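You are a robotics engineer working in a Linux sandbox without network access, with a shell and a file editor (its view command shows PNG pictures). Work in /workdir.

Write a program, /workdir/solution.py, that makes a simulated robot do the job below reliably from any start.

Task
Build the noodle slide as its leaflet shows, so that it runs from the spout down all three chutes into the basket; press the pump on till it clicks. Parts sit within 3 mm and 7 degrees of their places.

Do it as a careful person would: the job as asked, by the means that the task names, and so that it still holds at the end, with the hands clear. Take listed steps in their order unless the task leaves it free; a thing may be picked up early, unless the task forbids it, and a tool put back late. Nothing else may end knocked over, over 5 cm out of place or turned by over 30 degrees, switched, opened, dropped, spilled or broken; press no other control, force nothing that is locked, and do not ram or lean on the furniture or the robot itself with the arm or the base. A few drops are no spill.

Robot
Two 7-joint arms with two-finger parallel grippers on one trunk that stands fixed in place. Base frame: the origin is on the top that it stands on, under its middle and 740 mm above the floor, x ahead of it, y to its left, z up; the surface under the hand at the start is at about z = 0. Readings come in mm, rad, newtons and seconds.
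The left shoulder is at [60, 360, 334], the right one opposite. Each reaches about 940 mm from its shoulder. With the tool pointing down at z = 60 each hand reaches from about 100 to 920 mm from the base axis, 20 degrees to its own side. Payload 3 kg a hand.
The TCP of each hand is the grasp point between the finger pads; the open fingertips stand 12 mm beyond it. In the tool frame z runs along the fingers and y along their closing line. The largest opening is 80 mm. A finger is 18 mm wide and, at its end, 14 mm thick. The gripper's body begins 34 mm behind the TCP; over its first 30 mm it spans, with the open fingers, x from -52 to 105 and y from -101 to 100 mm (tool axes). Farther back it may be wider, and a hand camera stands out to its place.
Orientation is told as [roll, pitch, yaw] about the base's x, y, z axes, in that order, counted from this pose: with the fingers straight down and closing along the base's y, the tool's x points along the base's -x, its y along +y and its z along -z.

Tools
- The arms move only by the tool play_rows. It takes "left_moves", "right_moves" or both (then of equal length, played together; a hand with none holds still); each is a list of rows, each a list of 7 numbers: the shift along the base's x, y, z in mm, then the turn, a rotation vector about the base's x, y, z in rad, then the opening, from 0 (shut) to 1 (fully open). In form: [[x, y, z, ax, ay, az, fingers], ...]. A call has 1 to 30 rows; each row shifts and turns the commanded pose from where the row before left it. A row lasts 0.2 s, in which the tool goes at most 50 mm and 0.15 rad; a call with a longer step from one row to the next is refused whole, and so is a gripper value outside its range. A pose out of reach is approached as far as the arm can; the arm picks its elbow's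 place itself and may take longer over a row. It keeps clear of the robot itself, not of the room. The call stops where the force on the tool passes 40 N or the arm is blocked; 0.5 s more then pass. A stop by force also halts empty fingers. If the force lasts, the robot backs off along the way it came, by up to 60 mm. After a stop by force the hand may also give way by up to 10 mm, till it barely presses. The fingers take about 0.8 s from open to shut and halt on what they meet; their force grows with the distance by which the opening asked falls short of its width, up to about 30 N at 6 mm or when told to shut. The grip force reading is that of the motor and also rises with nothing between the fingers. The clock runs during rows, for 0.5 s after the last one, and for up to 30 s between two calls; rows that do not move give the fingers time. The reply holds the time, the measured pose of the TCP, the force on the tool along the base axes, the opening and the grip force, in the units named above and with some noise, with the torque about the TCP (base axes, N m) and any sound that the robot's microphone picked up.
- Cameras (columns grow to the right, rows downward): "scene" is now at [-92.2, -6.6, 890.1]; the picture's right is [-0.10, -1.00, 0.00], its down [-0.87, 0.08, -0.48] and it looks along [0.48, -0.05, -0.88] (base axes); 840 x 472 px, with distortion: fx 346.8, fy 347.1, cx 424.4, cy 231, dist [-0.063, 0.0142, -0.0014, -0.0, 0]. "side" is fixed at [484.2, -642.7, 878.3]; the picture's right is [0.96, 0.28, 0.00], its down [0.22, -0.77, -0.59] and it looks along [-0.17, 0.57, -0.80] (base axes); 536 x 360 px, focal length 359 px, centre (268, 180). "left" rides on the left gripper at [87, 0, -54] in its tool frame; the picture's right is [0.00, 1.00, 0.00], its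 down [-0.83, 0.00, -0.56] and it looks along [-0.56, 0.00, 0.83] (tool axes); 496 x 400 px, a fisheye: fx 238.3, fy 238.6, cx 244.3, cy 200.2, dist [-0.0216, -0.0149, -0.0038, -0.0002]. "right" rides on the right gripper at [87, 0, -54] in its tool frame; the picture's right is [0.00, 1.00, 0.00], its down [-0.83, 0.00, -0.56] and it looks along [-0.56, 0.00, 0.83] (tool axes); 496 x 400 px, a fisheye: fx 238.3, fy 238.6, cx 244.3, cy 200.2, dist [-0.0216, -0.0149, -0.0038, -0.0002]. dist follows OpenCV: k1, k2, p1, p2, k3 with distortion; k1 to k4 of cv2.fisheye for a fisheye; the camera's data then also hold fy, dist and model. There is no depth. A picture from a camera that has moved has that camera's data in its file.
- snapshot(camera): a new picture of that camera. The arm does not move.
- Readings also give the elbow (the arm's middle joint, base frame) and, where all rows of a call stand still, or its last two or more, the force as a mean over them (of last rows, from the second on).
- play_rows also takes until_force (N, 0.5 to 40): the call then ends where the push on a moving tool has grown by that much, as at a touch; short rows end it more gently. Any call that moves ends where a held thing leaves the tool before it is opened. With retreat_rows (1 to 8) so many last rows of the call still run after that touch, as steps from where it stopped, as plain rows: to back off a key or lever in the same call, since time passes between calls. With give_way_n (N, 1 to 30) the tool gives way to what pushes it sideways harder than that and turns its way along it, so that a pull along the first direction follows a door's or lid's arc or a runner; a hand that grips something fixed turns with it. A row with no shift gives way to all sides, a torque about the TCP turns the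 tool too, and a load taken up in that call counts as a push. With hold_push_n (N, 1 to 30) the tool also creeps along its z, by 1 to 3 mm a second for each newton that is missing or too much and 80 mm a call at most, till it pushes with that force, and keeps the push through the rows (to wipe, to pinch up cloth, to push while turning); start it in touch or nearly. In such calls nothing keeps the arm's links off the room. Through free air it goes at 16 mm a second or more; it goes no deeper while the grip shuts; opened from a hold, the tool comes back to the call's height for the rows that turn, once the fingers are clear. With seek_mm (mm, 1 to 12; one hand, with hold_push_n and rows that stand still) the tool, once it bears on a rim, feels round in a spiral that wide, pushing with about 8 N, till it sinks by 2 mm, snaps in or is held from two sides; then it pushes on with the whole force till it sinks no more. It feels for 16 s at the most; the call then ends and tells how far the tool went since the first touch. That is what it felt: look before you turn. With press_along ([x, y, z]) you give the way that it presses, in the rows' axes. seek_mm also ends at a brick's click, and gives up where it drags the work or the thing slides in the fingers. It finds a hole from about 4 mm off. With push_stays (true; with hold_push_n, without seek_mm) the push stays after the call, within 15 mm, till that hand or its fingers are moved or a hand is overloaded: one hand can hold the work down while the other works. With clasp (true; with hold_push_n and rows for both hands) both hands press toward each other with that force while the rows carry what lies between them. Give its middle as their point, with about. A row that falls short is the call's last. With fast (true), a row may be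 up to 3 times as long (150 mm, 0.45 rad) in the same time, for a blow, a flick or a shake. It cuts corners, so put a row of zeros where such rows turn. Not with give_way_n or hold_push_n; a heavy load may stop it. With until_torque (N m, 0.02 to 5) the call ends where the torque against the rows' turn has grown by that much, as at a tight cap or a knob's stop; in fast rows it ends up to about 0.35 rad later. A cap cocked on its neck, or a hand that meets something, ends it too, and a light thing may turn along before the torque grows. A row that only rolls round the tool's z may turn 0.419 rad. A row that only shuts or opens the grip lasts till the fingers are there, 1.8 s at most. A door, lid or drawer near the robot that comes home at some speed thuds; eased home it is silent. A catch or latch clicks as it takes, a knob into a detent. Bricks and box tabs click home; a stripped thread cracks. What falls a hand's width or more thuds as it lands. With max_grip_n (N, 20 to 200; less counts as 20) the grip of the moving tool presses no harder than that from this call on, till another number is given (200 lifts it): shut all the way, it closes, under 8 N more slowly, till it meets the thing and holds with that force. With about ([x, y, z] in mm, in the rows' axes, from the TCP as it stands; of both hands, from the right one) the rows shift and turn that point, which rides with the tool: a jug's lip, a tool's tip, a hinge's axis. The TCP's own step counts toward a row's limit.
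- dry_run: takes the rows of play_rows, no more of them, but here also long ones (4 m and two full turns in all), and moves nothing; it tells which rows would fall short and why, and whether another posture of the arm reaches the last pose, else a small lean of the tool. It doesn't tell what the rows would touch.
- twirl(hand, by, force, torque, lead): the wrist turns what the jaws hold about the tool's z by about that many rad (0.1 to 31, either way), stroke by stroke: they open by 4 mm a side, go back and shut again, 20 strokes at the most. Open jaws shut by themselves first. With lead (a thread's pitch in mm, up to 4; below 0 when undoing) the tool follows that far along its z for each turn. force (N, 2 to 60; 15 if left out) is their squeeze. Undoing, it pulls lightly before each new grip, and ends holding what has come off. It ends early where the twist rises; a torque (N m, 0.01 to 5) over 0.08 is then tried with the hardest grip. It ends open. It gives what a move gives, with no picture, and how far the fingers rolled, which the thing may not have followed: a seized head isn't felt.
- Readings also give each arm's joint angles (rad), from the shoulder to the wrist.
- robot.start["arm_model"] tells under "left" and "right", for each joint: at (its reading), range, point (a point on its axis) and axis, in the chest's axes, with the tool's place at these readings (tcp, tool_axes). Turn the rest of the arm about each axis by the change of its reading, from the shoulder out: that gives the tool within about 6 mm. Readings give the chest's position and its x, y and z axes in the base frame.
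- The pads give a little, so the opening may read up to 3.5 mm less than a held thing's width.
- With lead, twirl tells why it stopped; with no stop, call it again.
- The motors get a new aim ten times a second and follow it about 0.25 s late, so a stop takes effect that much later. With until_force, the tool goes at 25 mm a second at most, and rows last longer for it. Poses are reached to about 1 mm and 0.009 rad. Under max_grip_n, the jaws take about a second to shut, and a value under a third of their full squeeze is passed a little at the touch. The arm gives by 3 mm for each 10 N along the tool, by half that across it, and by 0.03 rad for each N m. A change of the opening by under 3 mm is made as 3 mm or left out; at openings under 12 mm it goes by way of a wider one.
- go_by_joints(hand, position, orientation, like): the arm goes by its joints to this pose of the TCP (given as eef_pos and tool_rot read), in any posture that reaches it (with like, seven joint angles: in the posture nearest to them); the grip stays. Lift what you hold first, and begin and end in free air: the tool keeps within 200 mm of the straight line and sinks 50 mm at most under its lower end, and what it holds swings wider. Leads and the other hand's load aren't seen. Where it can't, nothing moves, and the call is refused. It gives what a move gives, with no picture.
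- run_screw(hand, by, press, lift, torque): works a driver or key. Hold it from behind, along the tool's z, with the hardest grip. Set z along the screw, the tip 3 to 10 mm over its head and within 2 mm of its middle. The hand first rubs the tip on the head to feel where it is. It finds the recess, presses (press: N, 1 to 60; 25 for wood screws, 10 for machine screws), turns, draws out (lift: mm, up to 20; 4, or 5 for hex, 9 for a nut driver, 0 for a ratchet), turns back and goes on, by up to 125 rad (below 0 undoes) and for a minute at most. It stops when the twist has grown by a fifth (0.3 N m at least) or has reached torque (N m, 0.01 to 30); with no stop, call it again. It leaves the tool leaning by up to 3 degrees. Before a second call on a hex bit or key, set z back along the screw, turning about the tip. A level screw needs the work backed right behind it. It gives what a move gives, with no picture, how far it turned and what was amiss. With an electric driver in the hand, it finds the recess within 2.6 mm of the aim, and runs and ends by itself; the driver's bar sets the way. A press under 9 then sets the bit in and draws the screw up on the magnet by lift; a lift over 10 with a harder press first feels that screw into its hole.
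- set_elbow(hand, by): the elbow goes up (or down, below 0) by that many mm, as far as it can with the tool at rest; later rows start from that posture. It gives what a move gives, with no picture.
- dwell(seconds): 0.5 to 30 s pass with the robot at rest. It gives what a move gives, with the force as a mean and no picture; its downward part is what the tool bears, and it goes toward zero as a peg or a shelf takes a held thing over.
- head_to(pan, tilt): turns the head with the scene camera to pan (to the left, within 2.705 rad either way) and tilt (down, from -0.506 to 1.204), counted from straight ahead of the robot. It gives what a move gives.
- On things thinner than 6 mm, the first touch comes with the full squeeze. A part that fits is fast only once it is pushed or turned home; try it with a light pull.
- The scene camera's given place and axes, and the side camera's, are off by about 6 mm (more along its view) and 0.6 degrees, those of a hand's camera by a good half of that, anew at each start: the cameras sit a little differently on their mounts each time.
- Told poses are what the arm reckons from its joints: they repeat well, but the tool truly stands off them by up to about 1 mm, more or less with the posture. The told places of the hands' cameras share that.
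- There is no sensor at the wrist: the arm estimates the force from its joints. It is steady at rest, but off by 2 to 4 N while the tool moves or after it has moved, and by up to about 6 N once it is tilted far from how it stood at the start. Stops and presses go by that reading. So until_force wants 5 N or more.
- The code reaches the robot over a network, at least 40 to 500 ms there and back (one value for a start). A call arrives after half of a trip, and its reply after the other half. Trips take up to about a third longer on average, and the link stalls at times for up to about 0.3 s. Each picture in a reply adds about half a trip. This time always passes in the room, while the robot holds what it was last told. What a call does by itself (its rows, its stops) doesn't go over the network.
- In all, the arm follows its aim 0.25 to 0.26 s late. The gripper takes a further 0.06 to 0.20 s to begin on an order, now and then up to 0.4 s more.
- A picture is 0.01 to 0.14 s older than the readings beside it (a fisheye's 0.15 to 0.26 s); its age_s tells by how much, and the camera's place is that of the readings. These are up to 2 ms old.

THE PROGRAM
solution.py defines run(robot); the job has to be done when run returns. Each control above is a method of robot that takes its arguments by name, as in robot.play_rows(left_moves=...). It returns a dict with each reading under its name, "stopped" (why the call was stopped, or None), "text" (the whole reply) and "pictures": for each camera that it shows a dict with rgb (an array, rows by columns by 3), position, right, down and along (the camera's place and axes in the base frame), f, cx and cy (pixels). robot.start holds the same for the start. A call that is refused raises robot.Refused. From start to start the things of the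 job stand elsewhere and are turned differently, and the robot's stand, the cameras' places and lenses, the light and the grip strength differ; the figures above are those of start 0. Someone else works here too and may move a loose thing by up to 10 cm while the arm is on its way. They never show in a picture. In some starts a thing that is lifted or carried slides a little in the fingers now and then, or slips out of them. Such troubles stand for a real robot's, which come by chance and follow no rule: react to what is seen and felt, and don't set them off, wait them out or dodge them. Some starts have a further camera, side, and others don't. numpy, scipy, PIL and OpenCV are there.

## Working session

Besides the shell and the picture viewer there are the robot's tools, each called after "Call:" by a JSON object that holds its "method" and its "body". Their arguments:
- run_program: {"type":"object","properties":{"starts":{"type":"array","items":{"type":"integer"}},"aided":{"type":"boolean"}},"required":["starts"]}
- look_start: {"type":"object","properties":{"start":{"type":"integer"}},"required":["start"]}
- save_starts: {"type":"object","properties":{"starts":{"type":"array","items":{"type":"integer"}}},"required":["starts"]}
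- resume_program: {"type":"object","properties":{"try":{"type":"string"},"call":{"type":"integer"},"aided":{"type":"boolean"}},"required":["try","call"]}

Start 0 reads:
time: 0.0
left_eef_pos: [682.7, 133.9, 322.9]
left_tool_rot: [0.0, 0.0, 0.0]
left_wrist_force: [0.0, 0.0, 0.0]
left_wrist_torque: [0.0, 0.0, 0.0]
left_grip_width: 80.1
left_gripper_force: 0.1
left_joint angles: [0.326, 0.358, 0.026, 1.606, -0.01, 1.176, 0.354]
left_elbow: [237.1, 298.2, 600.9]
right_eef_pos: [427.2, -301.7, 251.7]
right_tool_rot: [0.0, 0.0, 0.0]
right_wrist_force: [0.0, 0.0, 0.0]
right_wrist_torque: [0.0, 0.0, 0.0]
right_grip_width: 80.1
right_gripper_force: 0.0
right_joint angles: [0.079, -0.429, 0.082, 2.735, 0.045, 0.836, 0.122]
right_elbow: [3.1, -358.0, 656.2]
chest position: [-0.0, 0.1, 334.2]
chest axes: [[1.0, 0.0004, 0.0], [-0.0004, 1.0, 0.0], [0.0, 0.0, 1.0]]
head pan, tilt: [-0.096, 1.068]
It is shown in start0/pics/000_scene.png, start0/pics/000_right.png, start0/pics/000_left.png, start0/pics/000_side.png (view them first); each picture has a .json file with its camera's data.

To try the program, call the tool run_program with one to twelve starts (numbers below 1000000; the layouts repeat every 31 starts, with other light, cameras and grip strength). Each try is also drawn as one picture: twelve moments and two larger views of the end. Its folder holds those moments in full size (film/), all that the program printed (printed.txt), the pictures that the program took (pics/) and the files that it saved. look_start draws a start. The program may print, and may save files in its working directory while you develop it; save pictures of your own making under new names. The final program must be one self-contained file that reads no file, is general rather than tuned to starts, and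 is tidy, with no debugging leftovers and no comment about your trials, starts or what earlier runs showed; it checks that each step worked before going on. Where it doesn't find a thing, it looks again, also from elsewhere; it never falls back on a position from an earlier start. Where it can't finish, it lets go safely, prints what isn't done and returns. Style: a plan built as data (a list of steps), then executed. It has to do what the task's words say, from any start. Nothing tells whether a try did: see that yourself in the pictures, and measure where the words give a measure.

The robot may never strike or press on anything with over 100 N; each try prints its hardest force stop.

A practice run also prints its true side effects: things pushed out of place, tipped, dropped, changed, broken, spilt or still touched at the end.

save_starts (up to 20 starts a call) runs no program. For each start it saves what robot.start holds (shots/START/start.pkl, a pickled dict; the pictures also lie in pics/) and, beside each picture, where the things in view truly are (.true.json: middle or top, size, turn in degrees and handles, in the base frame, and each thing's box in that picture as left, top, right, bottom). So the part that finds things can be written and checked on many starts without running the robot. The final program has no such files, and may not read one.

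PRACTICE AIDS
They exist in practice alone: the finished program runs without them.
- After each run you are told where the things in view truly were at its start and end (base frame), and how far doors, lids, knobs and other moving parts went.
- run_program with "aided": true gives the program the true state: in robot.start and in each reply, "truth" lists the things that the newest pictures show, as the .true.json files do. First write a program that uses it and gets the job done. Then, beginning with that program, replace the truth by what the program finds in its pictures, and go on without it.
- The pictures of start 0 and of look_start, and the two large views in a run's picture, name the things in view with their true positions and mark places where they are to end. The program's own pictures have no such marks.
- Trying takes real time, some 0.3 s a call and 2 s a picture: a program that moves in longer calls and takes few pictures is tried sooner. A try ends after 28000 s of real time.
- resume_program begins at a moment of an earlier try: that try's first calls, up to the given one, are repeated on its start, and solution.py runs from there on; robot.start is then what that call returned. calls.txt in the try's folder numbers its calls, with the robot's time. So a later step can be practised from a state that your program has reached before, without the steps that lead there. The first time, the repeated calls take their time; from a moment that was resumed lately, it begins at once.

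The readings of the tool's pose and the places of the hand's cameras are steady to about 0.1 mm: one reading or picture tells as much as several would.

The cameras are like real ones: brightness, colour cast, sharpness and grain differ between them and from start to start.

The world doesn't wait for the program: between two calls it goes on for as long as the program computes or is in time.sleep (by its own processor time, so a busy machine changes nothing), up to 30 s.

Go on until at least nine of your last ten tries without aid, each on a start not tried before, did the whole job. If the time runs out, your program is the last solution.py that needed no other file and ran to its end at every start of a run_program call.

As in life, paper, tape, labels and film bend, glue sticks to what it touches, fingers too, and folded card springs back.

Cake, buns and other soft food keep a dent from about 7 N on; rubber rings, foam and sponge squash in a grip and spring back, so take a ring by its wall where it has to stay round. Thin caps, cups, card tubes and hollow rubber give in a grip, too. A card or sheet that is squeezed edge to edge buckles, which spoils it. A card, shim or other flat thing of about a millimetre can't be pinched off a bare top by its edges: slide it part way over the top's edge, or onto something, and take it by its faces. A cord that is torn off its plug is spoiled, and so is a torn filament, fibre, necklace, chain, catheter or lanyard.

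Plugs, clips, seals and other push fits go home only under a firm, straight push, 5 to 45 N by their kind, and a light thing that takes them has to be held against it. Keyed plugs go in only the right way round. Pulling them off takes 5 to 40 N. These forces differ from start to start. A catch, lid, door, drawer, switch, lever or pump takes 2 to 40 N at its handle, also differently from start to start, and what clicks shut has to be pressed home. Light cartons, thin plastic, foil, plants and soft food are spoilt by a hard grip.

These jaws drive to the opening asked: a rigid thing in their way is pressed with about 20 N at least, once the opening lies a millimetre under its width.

```bash
cd /workdir; ls -laR . | head -50; cat start0/pics/*.json; nproc; free -g; python3 -V
```

```text
.:
total 16
drwxr-xr-x  4 agent agent 4096 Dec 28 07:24 .
drwxr-xr-x 22 root  root  4096 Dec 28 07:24 ..
drwxr-xr-x  2 agent agent 4096 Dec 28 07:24 pics
drwxr-xr-x  3 agent agent 4096 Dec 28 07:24 start0

./pics:
total 8
drwxr-xr-x 2 agent agent 4096 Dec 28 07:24 .
drwxr-xr-x 4 agent agent 4096 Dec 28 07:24 ..

./start0:
total 12
drwxr-xr-x 3 agent agent 4096 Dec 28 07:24 .
drwxr-xr-x 4 agent agent 4096 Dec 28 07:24 ..
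drwxr-xr-x 2 agent agent 4096 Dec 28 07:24 pics

./start0/pics:
total 1320
drwxr-xr-x 2 agent agent   4096 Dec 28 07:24 .
drwxr-xr-x 3 agent agent   4096 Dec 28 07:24 ..
-rw-r--r-- 1 agent agent    273 Jan  1  1970 000_left.json
-rw-r--r-- 1 agent agent 262142 Jan  1  1970 000_left.png
-rw-r--r-- 1 agent agent    272 Jan  1  1970 000_right.json
-rw-r--r-- 1 agent agent 276531 Jan  1  1970 000_right.png
-rw-r--r-- 1 agent agent    269 Jan  1  1970 000_scene.json
-rw-r--r-- 1 agent agent 492885 Jan  1  1970 000_scene.png
-rw-r--r-- 1 agent agent    195 Jan  1  1970 000_side.json
-rw-r--r-- 1 agent agent 288174 Jan  1  1970 000_side.png
{"position": [595.7, 133.2, 376.3], "right": [-0.0004, 1.0, -0.0033], "down": [0.8261, 0.0022, 0.5635], "along": [0.5635, -0.0024, -0.8261], "f": 238.3, "cx": 244.3, "cy": 200.2, "fy": 238.6, "dist": [-0.0216, -0.0149, -0.0038, -0.0002], "model": "fisheye", "age_s": 0.172}{"position": [341.3, -301.0, 305.4], "right": [-0.0002, 1.0, -0.003], "down": [0.8264, 0.002, 0.5631], "along": [0.5631, -0.0024, -0.8264], "f": 238.3, "cx": 244.3, "cy": 200.2, "fy": 238.6, "dist": [-0.0216, -0.0149, -0.0038, -0.0002], "model": "fisheye", "age_s": 0.258}{"position": [-92.2, -6.6, 890.1], "right": [-0.096, -0.9954, 0.0], "down": [-0.8721, 0.0841, -0.482], "along": [0.4798, -0.0463, -0.8762], "f": 346.8, "cx": 424.4, "cy": 231.0, "fy": 347.1, "dist": [-0.063, 0.0142, -0.0014, -0.0, 0], "model": "radial", "age_s": 0.025}{"position": [484.2, -642.7, 878.3], "right": [0.9601, 0.2795, 0.0], "down": [0.2247, -0.7718, -0.5948], "along": [-0.1662, 0.5711, -0.8039], "f": 359.4, "cx": 268.0, "cy": 180.0, "age_s": 0.031}2
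               total        used        free      shared  buff/cache   available
Mem:               3           0           3           0           0           3
Swap:              0           0           0
Python 3.13.15
```

View /workdir/start0/pics/000_scene.png

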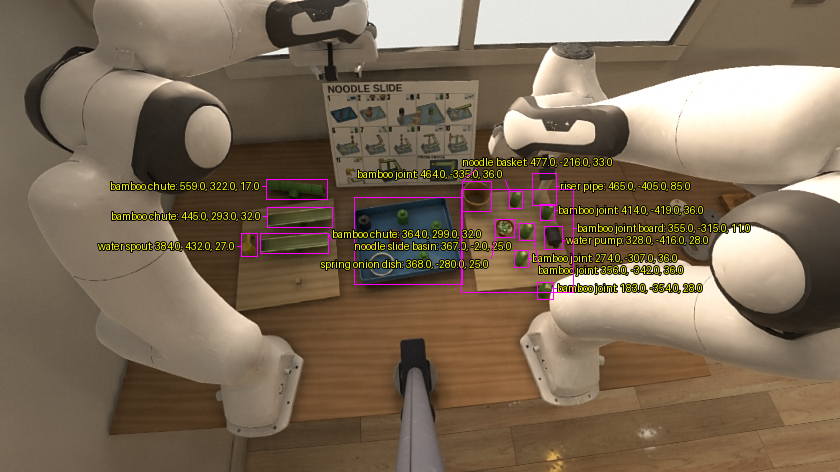

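View /workdir/start0/pics/000_right.png

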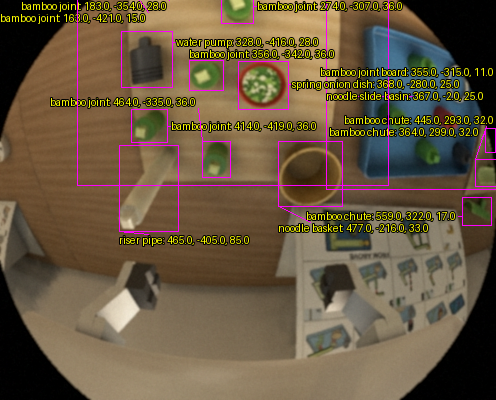

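View /workdir/start0/pics/000_left.png

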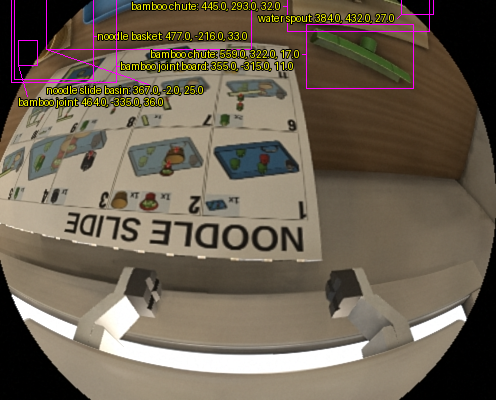

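View /workdir/start0/pics/000_side.png

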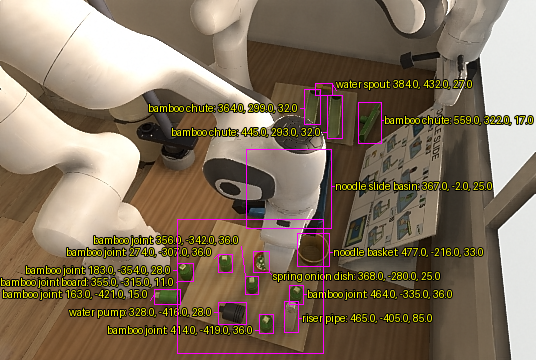

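Call:
{"method": "save_starts", "body": {"starts": [0,1,2,3,4,5,6,7,8,9,10,11,12,13,14,15,16,17,18,19]}}

```text
shots/0: start.pkl, pics/000_scene.true.json, pics/000_right.true.json, pics/000_left.true.json, pics/000_side.true.json
shots/1: start.pkl, pics/000_scene.true.json, pics/000_right.true.json, pics/000_left.true.json, pics/000_side.true.json
shots/2: start.pkl, pics/000_scene.true.json, pics/000_right.true.json, pics/000_left.true.json, pics/000_side.true.json
shots/3: start.pkl, pics/000_scene.true.json, pics/000_right.true.json, pics/000_left.true.json, pics/000_side.true.json
shots/4: start.pkl, pics/000_scene.true.json, pics/000_right.true.json, pics/000_left.true.json, pics/000_side.true.json
shots/5: start.pkl, pics/000_scene.true.json, pics/000_right.true.json, pics/000_left.true.json, pics/000_side.true.json
shots/6: start.pkl, pics/000_scene.true.json, pics/000_right.true.json, pics/000_left.true.json, pics/000_side.true.json
shots/7: start.pkl, pics/000_scene.true.json, pics/000_right.true.json, pics/000_left.true.json, pics/000_side.true.json
shots/8: start.pkl, pics/000_scene.true.json, pics/000_right.true.json, pics/000_left.true.json, pics/000_side.true.json
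shots/9: start.pkl, pics/000_scene.true.json, pics/000_right.true.json, pics/000_left.true.json, pics/000_side.true.json
shots/10: start.pkl, pics/000_scene.true.json, pics/000_right.true.json, pics/000_left.true.json, pics/000_side.true.json
shots/11: start.pkl, pics/000_scene.true.json, pics/000_right.true.json, pics/000_left.true.json, pics/000_side.true.json
shots/12: start.pkl, pics/000_scene.true.json, pics/000_right.true.json, pics/000_left.true.json, pics/000_side.true.json
shots/13: start.pkl, pics/000_scene.true.json, pics/000_right.true.json, pics/000_left.true.json, pics/000_side.true.json
shots/14: start.pkl, pics/000_scene.true.json, pics/000_right.true.json, pics/000_left.true.json, pics/000_side.true.json
shots/15: start.pkl, pics/000_scene.true.json, pics/000_right.true.json, pics/000_left.true.json, pics/000_side.true.json
shots/16: start.pkl, pics/000_scene.true.json, pics/000_right.true.json, pics/000_left.true.json, pics/000_side.true.json
shots/17: start.pkl, pics/000_scene.true.json, pics/000_right.true.json, pics/000_left.true.json, pics/000_side.true.json
shots/18: start.pkl, pics/000_scene.true.json, pics/000_right.true.json, pics/000_left.true.json, pics/000_side.true.json
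shots/19: start.pkl, pics/000_scene.true.json, pics/000_right.true.json, pics/000_left.true.json, pics/000_side.true.json
```

Call:
{"method": "save_starts", "body": {"starts": [20,21,22,23,24,25,26,27,28,29,30]}}

```text
shots/20: start.pkl, pics/000_scene.true.json, pics/000_right.true.json, pics/000_left.true.json, pics/000_side.true.json
shots/21: start.pkl, pics/000_scene.true.json, pics/000_right.true.json, pics/000_left.true.json, pics/000_side.true.json
shots/22: start.pkl, pics/000_scene.true.json, pics/000_right.true.json, pics/000_left.true.json, pics/000_side.true.json
shots/23: start.pkl, pics/000_scene.true.json, pics/000_right.true.json, pics/000_left.true.json, pics/000_side.true.json
shots/24: start.pkl, pics/000_scene.true.json, pics/000_right.true.json, pics/000_left.true.json, pics/000_side.true.json
shots/25: start.pkl, pics/000_scene.true.json, pics/000_right.true.json, pics/000_left.true.json, pics/000_side.true.json
shots/26: start.pkl, pics/000_scene.true.json, pics/000_right.true.json, pics/000_left.true.json, pics/000_side.true.json
shots/27: start.pkl, pics/000_scene.true.json, pics/000_right.true.json, pics/000_left.true.json, pics/000_side.true.json
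shots/28: start.pkl, pics/000_scene.true.json, pics/000_right.true.json, pics/000_left.true.json, pics/000_side.true.json
shots/29: start.pkl, pics/000_scene.true.json, pics/000_right.true.json, pics/000_left.true.json, pics/000_side.true.json
shots/30: start.pkl, pics/000_scene.true.json, pics/000_right.true.json, pics/000_left.true.json, pics/000_side.true.json
```

```bash
cd /workdir; ls shots/0 shots/0/pics; cat shots/0/pics/000_scene.true.json; python3 -c "
import pickle
d=pickle.load(open('shots/0/start.pkl','rb'))
for k,v in d.items():
    if k!='pictures': print(k,':',v)
for k,v in d['pictures'].items(): print(k,{a:(b if a!='rgb' else b.shape) for a,b in v.items()})
"; pip list 2>/dev/null
```

```text
shots/0:
pics
start.pkl

shots/0/pics:
000_left.json
000_left.png
000_left.true.json
000_right.json
000_right.png
000_right.true.json
000_scene.json
000_scene.png
000_scene.true.json
000_side.json
000_side.png
000_side.true.json
{"time_s": 0.0, "things": [{"name": "noodle slide basin", "centre": [367.0, -2.0, 25.0], "size": [270.0, 220.0, 50.0], "yaw": -85.0, "tilt": 0, "foot_top_z": [0.0, 50.0], "box": [354, 197, 462, 284]}, {"name": "bamboo joint", "centre": [414.0, -419.0, 36.0], "size": [30.0, 30.0, 56.0], "yaw": -106.0, "tilt": 0, "foot_top_z": [8.0, 64.0], "box": [540, 204, 554, 220]}, {"name": "bamboo chute", "centre": [559.0, 322.0, 17.0], "size": [176.0, 40.0, 49.0], "yaw": 73.0, "tilt": 80, "foot_top_z": [-8.0, 42.0], "box": [266, 179, 327, 199]}, {"name": "bamboo joint", "centre": [274.0, -307.0, 36.0], "size": [30.0, 30.0, 56.0], "yaw": 21.0, "tilt": 0, "foot_top_z": [8.0, 64.0], "box": [514, 250, 528, 267]}, {"name": "bamboo joint", "centre": [183.0, -354.0, 28.0], "size": [30.0, 30.0, 56.0], "yaw": 161.0, "tilt": 0, "foot_top_z": [0.0, 56.0], "box":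 [537, 282, 553, 299]}, {"name": "bamboo chute", "centre": [364.0, 299.0, 32.0], "size": [176.0, 40.0, 49.0], "yaw": -85.0, "tilt": 0, "foot_top_z": [8.0, 57.0], "box": [260, 233, 328, 253]}, {"name": "bamboo joint", "centre": [464.0, -335.0, 36.0], "size": [30.0, 30.0, 56.0], "yaw": -18.0, "tilt": 0, "foot_top_z": [8.0, 64.0], "box": [509, 191, 522, 208]}, {"name": "bamboo joint", "centre": [163.0, -421.0, 15.0], "size": [30.0, 30.0, 56.0], "yaw": 101.0, "tilt": 90, "foot_top_z": [-3.0, 32.0]}, {"name": "bamboo joint", "centre": [356.0, -342.0, 36.0], "size": [30.0, 30.0, 56.0], "yaw": -159.0, "tilt": 0, "foot_top_z": [8.0, 64.0], "box": [519, 223, 534, 240]}, {"name": "bamboo chute", "centre": [445.0, 293.0, 32.0], "size": [176.0, 40.0, 49.0], "yaw": -83.0, "tilt": 0, "foot_top_z": [8.0, 57.0], "box": [267, 207, 332, 227]}, {"name": "noodle basket", "centre": [477.0, -216.0, 33.0], "size": [82.0, 82.0, 50.0], "yaw": -14.0, "tilt": 0, "foot_top_z": [8.0, 58.0], "box": [462, 181, 491, 211]}, {"name": "spring onion dish", "centre": [368.0, -280.0, 25.0], "size": [54.0, 54.0, 34.0], "yaw": 90.0, "tilt": 0, "foot_top_z": [8.0, 42.0], "box": [495, 219, 514, 237]}, {"name": "riser pipe", "centre": [465.0, -405.0, 85.0], "size": [24.0, 24.0, 154.0], "yaw": -90.0, "tilt": 0, "foot_top_z": [8.0, 162.0], "box": [532, 173, 556, 205]}, {"name": "water spout", "centre": [384.0, 432.0, 27.0], "size": [64.0, 28.0, 36.0], "yaw": 4.0, "tilt": 2, "foot_top_z": [8.0, 46.0], "box": [241, 233, 257, 256]}, {"name": "water pump", "centre": [328.0, -416.0, 28.0], "size": [40.0, 40.0, 59.0], "yaw": 172.0, "tilt": 90, "foot_top_z": [8.0, 48.0], "box": [544, 226, 562, 249]}, {"name": "bamboo joint board", "centre": [355.0, -315.0, 11.0], "size": [270.0, 310.0, 22.0], "yaw": -90.0, "tilt": 0, "foot_top_z":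 [0.0, 22.0], "box": [461, 189, 573, 292]}]}stopped : None
text : time: 0.0
left_eef_pos: [682.7, 133.9, 322.9]
left_tool_rot: [0.0, 0.0, 0.0]
left_wrist_force: [0.0, 0.0, 0.0]
left_wrist_torque: [0.0, 0.0, 0.0]
left_grip_width: 80.1
left_gripper_force: 0.1
left_joint angles: [0.326, 0.358, 0.026, 1.606, -0.01, 1.176, 0.354]
left_elbow: [237.1, 298.2, 600.9]
right_eef_pos: [427.2, -301.7, 251.7]
right_tool_rot: [0.0, 0.0, 0.0]
right_wrist_force: [0.0, 0.0, 0.0]
right_wrist_torque: [0.0, 0.0, 0.0]
right_grip_width: 80.1
right_gripper_force: 0.0
right_joint angles: [0.079, -0.429, 0.082, 2.735, 0.045, 0.836, 0.122]
right_elbow: [3.1, -358.0, 656.2]
chest position: [-0.0, 0.1, 334.2]
chest axes: [[1.0, 0.0004, 0.0], [-0.0004, 1.0, 0.0], [0.0, 0.0, 1.0]]
head pan, tilt: [-0.096, 1.068]
time : 0.0
left_eef_pos : [682.7, 133.9, 322.9]
left_tool_rot : [0.0, 0.0, 0.0]
left_wrist_force : [0.0, 0.0, 0.0]
left_wrist_torque : [0.0, 0.0, 0.0]
left_grip_width : 80.1
left_gripper_force : 0.1
left_joint angles : [0.326, 0.358, 0.026, 1.606, -0.01, 1.176, 0.354]
left_elbow : [237.1, 298.2, 600.9]
right_eef_pos : [427.2, -301.7, 251.7]
right_tool_rot : [0.0, 0.0, 0.0]
right_wrist_force : [0.0, 0.0, 0.0]
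right_wrist_torque : [0.0, 0.0, 0.0]
right_grip_width : 80.1
right_gripper_force : 0.0
right_joint angles : [0.079, -0.429, 0.082, 2.735, 0.045, 0.836, 0.122]
right_elbow : [3.1, -358.0, 656.2]
chest position : [-0.0, 0.1, 334.2]
chest axes : [[1.0, 0.0004, 0.0], [-0.0004, 1.0, 0.0], [0.0, 0.0, 1.0]]
head pan, tilt : [-0.096, 1.068]
arm_model : {'left': {'at': [0.32655, 0.35814, 0.02601, 1.60623, -0.00977, 1.17705, 0.355], 'range': [[-2.86234, 2.86234], [-1.72788, 1.72788], [-2.86234, 2.86234], [0.10472, 3.03687], [-2.86234, 2.86234], [-0.57596, 3.12414], [-3.64774, 2.07694]], 'point': [[60.0, 360.0, 0.0], [60.0, 360.0, 0.0], [164.9, 324.5, 296.0], [237.4, 297.7, 267.1], [599.9, 164.3, 196.0], [599.9, 164.3, 196.0], [682.5, 133.7, 89.1]], 'axis': [[0.0, 0.0, -1.0], [0.3208, 0.9472, 0.0], [-0.332, 0.1125, -0.9365], [0.3437, 0.939, -0.0091], [-0.8661, 0.3207, 0.3834], [0.3472, 0.9378, -0.0001], [-0.0003, 0.0002, 1.0]], 'slides': [False, False, False, False, False, False, False], 'tcp': [682.5, 133.7, -10.9], 'tool_axes': [[-1.0, -0.0005, -0.0003], [-0.0005, 1.0, -0.0002], [0.0003, -0.0002, -1.0]]}, 'right': {'at': [0.07871, -0.4297, 0.08203, 2.73545, 0.0459, 0.83531, 0.12252], 'range': [[-2.86234, 2.86234], [-1.72788, 1.72788], [-2.86234, 2.86234], [0.10472, 3.03687], [-2.86234, 2.86234], [-0.57596, 3.12414], [-3.64774, 2.07694]], 'point': [[60.0, -360.0, 0.0], [60.0, -360.0, 0.0], [-71.2, -370.4, 287.3], [2.7, -357.7, 321.6], [339.7, -312.4, 125.0], [339.7, -312.4, 125.0], [427.1, -301.7, 18.0]], 'axis': [[0.0, 0.0, 1.0], [-0.0786, 0.9969, 0.0], [-0.4153, -0.0328, 0.9091], [-0.1527, 0.9877, -0.0342], [0.7359, 0.0905, -0.6711], [-0.1223, 0.9925, -0.0002], [-0.0001, -0.0002, -1.0]], 'slides': [False, False, False, False, False, False, False], 'tcp': [427.1, -301.7, -82.0],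 'tool_axes': [[-1.0, -0.0002, 0.0001], [-0.0002, 1.0, -0.0002], [-0.0001, -0.0002, -1.0]]}}
scene {'position': array([-92.2,  -6.6, 890.1]), 'right': array([-0.096 , -0.9954,  0.    ]), 'down': array([-0.8721,  0.0841, -0.482 ]), 'along': array([ 0.4798, -0.0463, -0.8762]), 'f': 346.8, 'cx': 424.4, 'cy': 231.0, 'fy': 347.1, 'dist': array([-0.063 ,  0.0142, -0.0014, -0.    ,  0.    ]), 'model': 'radial', 'age_s': 0.025, 'rgb': (472, 840, 3)}
right {'position': array([ 341.3, -301. ,  305.4]), 'right': array([-2.e-04,  1.e+00, -3.e-03]), 'down': array([0.8264, 0.002 , 0.5631]), 'along': array([ 0.5631, -0.0024, -0.8264]), 'f': 238.3, 'cx': 244.3, 'cy': 200.2, 'fy': 238.6, 'dist': array([-0.0216, -0.0149, -0.0038, -0.0002]), 'model': 'fisheye', 'age_s': 0.258, 'rgb': (400, 496, 3)}
left {'position': array([595.7, 133.2, 376.3]), 'right': array([-4.0e-04,  1.0e+00, -3.3e-03]), 'down': array([0.8261, 0.0022, 0.5635]), 'along': array([ 0.5635, -0.0024, -0.8261]), 'f': 238.3, 'cx': 244.3, 'cy': 200.2, 'fy': 238.6, 'dist': array([-0.0216, -0.0149, -0.0038, -0.0002]), 'model': 'fisheye', 'age_s': 0.172, 'rgb': (400, 496, 3)}
side {'position': array([ 484.2, -642.7,  878.3]), 'right': array([0.9601, 0.2795, 0.    ]), 'down': array([ 0.2247, -0.7718, -0.5948]), 'along': array([-0.1662,  0.5711, -0.8039]), 'f': 359.4, 'cx': 268.0, 'cy': 180.0, 'age_s': 0.031, 'rgb': (360, 536, 3)}
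```

```bash
cd /workdir; mkdir -p tmp; cat > tools.py <<'E'
import pickle, json, numpy as np, cv2, glob, os
def load(s): return pickle.load(open(f'/workdir/shots/{s}/start.pkl','rb'))
def truth(s):
    out={}
    for f in glob.glob(f'/workdir/shots/{s}/pics/*.true.json'):
        for t in json.load(open(f))['things']:
            out[(t['name'],tuple(t['centre']))]=t
    return sorted(out.values(),key=lambda t:t['name'])
def save(name,img): cv2.imwrite('/workdir/tmp/'+name,img[:,:,::-1] if img.ndim==3 else img)
def grid(ims,n):
    h=max(i.shape[0] for i in ims); w=max(i.shape[1] for i in ims)
    rows=(len(ims)+n-1)//n
    G=np.zeros((rows*h,n*w,3),np.uint8)
    for k,i in enumerate(ims):
        if i.ndim==2: i=np.dstack([i]*3)
        G[k//n*h:k//n*h+i.shape[0],k%n*w:k%n*w+i.shape[1]]=i
    return G
def up(i,f): return cv2.resize(i,None,fx=f,fy=f,interpolation=cv2.INTER_CUBIC)
E
python3 -c "
from tools import *
ims=[]
for s in range(31):
    d=load(s); im=d['pictures']['scene']['rgb'].copy()
    cv2.putText(im,str(s),(10,30),0,1,(255,255,0),2)
    ims.append(im)
    print(s,list(d['pictures']),d['left_eef_pos'],d['right_eef_pos'],d['head pan, tilt'],d['chest position'],d['pictures']['scene']['position'],d['pictures']['scene']['f'],im.shape,d['pictures']['left']['rgb'].shape,d['pictures']['left']['f'],d['pictures']['left'].get('model'))
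for k in range(0,31,8): save(f'g{k}.png',grid(ims[k:k+8],2))
"
```

```text
0 ['scene', 'right', 'left', 'side'] [682.7, 133.9, 322.9] [427.2, -301.7, 251.7] [-0.096, 1.068] [-0.0, 0.1, 334.2] [-92.2  -6.6 890.1] 346.8 (472, 840, 3) (400, 496, 3) 238.3 fisheye
1 ['scene', 'right', 'left', 'side'] [602.7, 213.1, 274.1] [570.3, -278.1, 263.6] [0.112, 1.103] [-0.1, -0.0, 334.1] [-94.8   7.3 887.7] 342.5 (472, 840, 3) (400, 496, 3) 238.3 fisheye
2 ['scene', 'right', 'left', 'side'] [489.8, 476.4, 318.5] [679.3, -136.8, 298.8] [0.276, 1.068] [-0.1, 0.0, 334.0] [-94.5  18.6 890. ] 388.4 (472, 840, 3) (400, 496, 3) 238.3 fisheye
3 ['scene', 'right', 'left', 'side'] [563.5, 43.6, 280.5] [435.4, -357.3, 337.3] [0.134, 1.077] [0.1, 0.0, 334.2] [-93.1   9.  889.5] 400.2 (472, 840, 3) (400, 496, 3) 238.3 fisheye
4 ['scene', 'right', 'left', 'side'] [595.0, 360.3, 315.8] [557.7, -81.4, 315.3] [0.33, 1.124] [-0.1, 0.1, 333.9] [-99.5  20.7 886.4] 401.0 (472, 840, 3) (400, 496, 3) 238.3 fisheye
5 ['scene', 'right', 'left', 'side'] [627.3, 149.5, 339.0] [508.9, -296.7, 316.2] [0.075, 1.072] [0.2, -0.0, 334.1] [-92.4   5.1 889.8] 404.0 (472, 840, 3) (400, 496, 3) 238.3 fisheye
6 ['scene', 'right', 'left', 'side'] [530.2, 195.3, 322.6] [489.7, -207.3, 262.6] [0.133, 1.1] [0.0, 0.2, 334.1] [-94.8   8.8 887.9] 330.1 (472, 840, 3) (400, 496, 3) 238.3 fisheye
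7 ['scene', 'right', 'left', 'side'] [602.9, 23.7, 353.7] [384.2, -375.5, 263.6] [0.049, 1.038] [-0.0, -0.0, 334.0] [-89.9   3.4 892.1] 364.4 (472, 840, 3) (400, 496, 3) 238.3 fisheye
8 ['scene', 'right', 'left', 'side'] [530.9, 428.3, 245.6] [574.2, -80.8, 306.7] [0.272, 1.051] [0.2, -0.1, 333.9] [-93.1  18.6 891.3] 320.6 (472, 840, 3) (400, 496, 3) 238.3 fisheye
9 ['scene', 'right', 'left', 'side'] [574.3, 348.7, 245.9] [620.1, -145.4, 331.8] [0.346, 1.152] [-0.1, -0.1, 334.1] [-101.8   20.9  884.6] 332.4 (472, 840, 3) (400, 496, 3) 238.3 fisheye
10 ['scene', 'right', 'left', 'side'] [591.3, 300.0, 331.8] [694.6, -360.4, 240.7] [0.19, 1.115] [0.1, -0.0, 334.2] [-96.5  12.2 887. ] 382.2 (472, 840, 3) (400, 496, 3) 238.3 fisheye
11 ['scene', 'right', 'left', 'side'] [562.0, 219.2, 332.1] [694.9, -360.9, 240.6] [0.286, 1.084] [0.0, 0.1, 333.9] [-95.8  18.9 889. ] 348.4 (472, 840, 3) (400, 496, 3) 238.3 fisheye
12 ['scene', 'right', 'left', 'side'] [514.0, 248.7, 283.7] [587.3, -264.6, 313.2] [0.168, 1.087] [0.0, -0.1, 334.1] [-94.3  11.1 888.7] 370.1 (472, 840, 3) (400, 496, 3) 238.3 fisheye
13 ['scene', 'right', 'left', 'side'] [560.4, 289.9, 285.6] [501.7, -231.5, 304.5] [0.424, 1.023] [0.1, 0.1, 334.2] [-95.   29.3 893.2] 370.9 (472, 840, 3) (400, 496, 3) 238.3 fisheye
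14 ['scene', 'right', 'left', 'side'] [587.2, 211.4, 326.3] [522.4, -341.4, 276.3] [0.239, 1.105] [0.2, -0.2, 333.8] [-96.5  15.4 887.6] 334.8 (472, 840, 3) (400, 496, 3) 238.3 fisheye
15 ['scene', 'right', 'left', 'side'] [584.5, 61.1, 256.6] [459.2, -360.6, 318.0] [-0.072, 1.124] [-0.0, -0.0, 334.1] [-96.2  -4.6 886.4] 423.9 (472, 840, 3) (400, 496, 3) 238.3 fisheye
16 ['scene', 'right', 'left', 'side'] [594.8, 145.1, 286.2] [533.9, -367.1, 256.4] [0.115, 1.087] [0.2, -0.0, 334.0] [-93.7   7.6 888.8] 361.3 (472, 840, 3) (400, 496, 3) 238.3 fisheye
17 ['scene', 'right', 'left', 'side'] [574.6, 206.5, 294.8] [614.0, -306.1, 278.0] [0.127, 1.091] [-0.2, -0.1, 334.0] [-94.1   8.4 888.6] 363.0 (472, 840, 3) (400, 496, 3) 238.3 fisheye
18 ['scene', 'right', 'left', 'side'] [453.7, 438.2, 353.8] [565.9, 9.3, 265.9] [0.372, 1.08] [0.2, -0.1, 333.9] [-97.5  24.4 889.2] 424.4 (472, 840, 3) (400, 496, 3) 238.3 fisheye
19 ['scene', 'right', 'left', 'side'] [488.3, 461.0, 304.8] [575.0, 6.6, 316.2] [0.272, 1.129] [0.1, 0.1, 333.8] [-98.8  17.1 886.1] 324.4 (472, 840, 3) (400, 496, 3) 238.3 fisheye
20 ['scene', 'right', 'left', 'side'] [583.1, 230.1, 316.5] [626.4, -230.4, 319.3] [0.22, 1.068] [0.1, -0.1, 334.0] [-93.5  14.8 890.1] 414.0 (472, 840, 3) (400, 496, 3) 238.3 fisheye
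21 ['scene', 'right', 'left', 'side'] [571.1, -2.6, 302.6] [694.4, -360.0, 241.3] [0.054, 1.096] [0.0, 0.0, 334.2] [-94.1   3.5 888.1] 431.2 (472, 840, 3) (400, 496, 3) 238.3 fisheye
22 ['scene', 'right', 'left', 'side'] [575.8, -2.1, 326.1] [489.6, -459.8, 266.3] [-0.216, 1.115] [0.1, -0.0, 333.8] [-96.8 -13.9 887. ] 331.7 (472, 840, 3) (400, 496, 3) 238.3 fisheye
23 ['scene', 'right', 'left', 'side'] [500.2, 251.3, 258.8] [532.0, -173.8, 273.1] [0.325, 1.127] [-0.1, -0.1, 334.0] [-99.6  20.3 886.2] 353.6 (472, 840, 3) (400, 496, 3) 238.3 fisheye
24 ['scene', 'right', 'left', 'side'] [485.2, 279.4, 272.9] [694.4, -360.1, 272.0] [0.443, 1.136] [0.1, -0.2, 334.0] [-103.    27.   885.6] 380.8 (472, 840, 3) (400, 496, 3) 238.3 fisheye
25 ['scene', 'right', 'left', 'side'] [540.8, 246.0, 333.2] [650.5, -179.5, 326.8] [0.25, 1.105] [0.2, 0.2, 334.0] [-96.7  16.2 887.6] 339.1 (472, 840, 3) (400, 496, 3) 238.3 fisheye
26 ['scene', 'right', 'left', 'side'] [510.7, 260.6, 344.8] [495.7, -283.5, 337.7] [0.225, 1.098] [0.0, 0.1, 334.0] [-95.7  14.7 888. ] 359.8 (472, 840, 3) (400, 496, 3) 238.3 fisheye
27 ['scene', 'right', 'left', 'side'] [531.6, 247.3, 299.9] [601.6, -209.8, 292.0] [0.108, 1.051] [-0.1, 0.1, 334.1] [-91.1   7.6 891.2] 315.7 (472, 840, 3) (400, 496, 3) 238.3 fisheye
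28 ['scene', 'right', 'left', 'side'] [435.0, 338.5, 329.7] [498.9, -143.2, 254.6] [0.349, 1.1] [0.0, -0.1, 333.9] [-98.1  22.5 888. ] 374.3 (472, 840, 3) (400, 496, 3) 238.3 fisheye
29 ['scene', 'right', 'left', 'side'] [517.4, 211.2, 329.0] [489.2, -258.0, 267.4] [0.265, 1.121] [-0.1, -0.1, 333.9] [-98.   16.8 886.6] 394.5 (472, 840, 3) (400, 496, 3) 238.3 fisheye
30 ['scene', 'right', 'left', 'side'] [586.5, 49.6, 252.5] [465.0, -395.7, 330.5] [-0.045, 1.054] [0.1, 0.0, 334.1] [-91.   -3.2 891. ] 363.2 (472, 840, 3) (400, 496, 3) 238.3 fisheye
```

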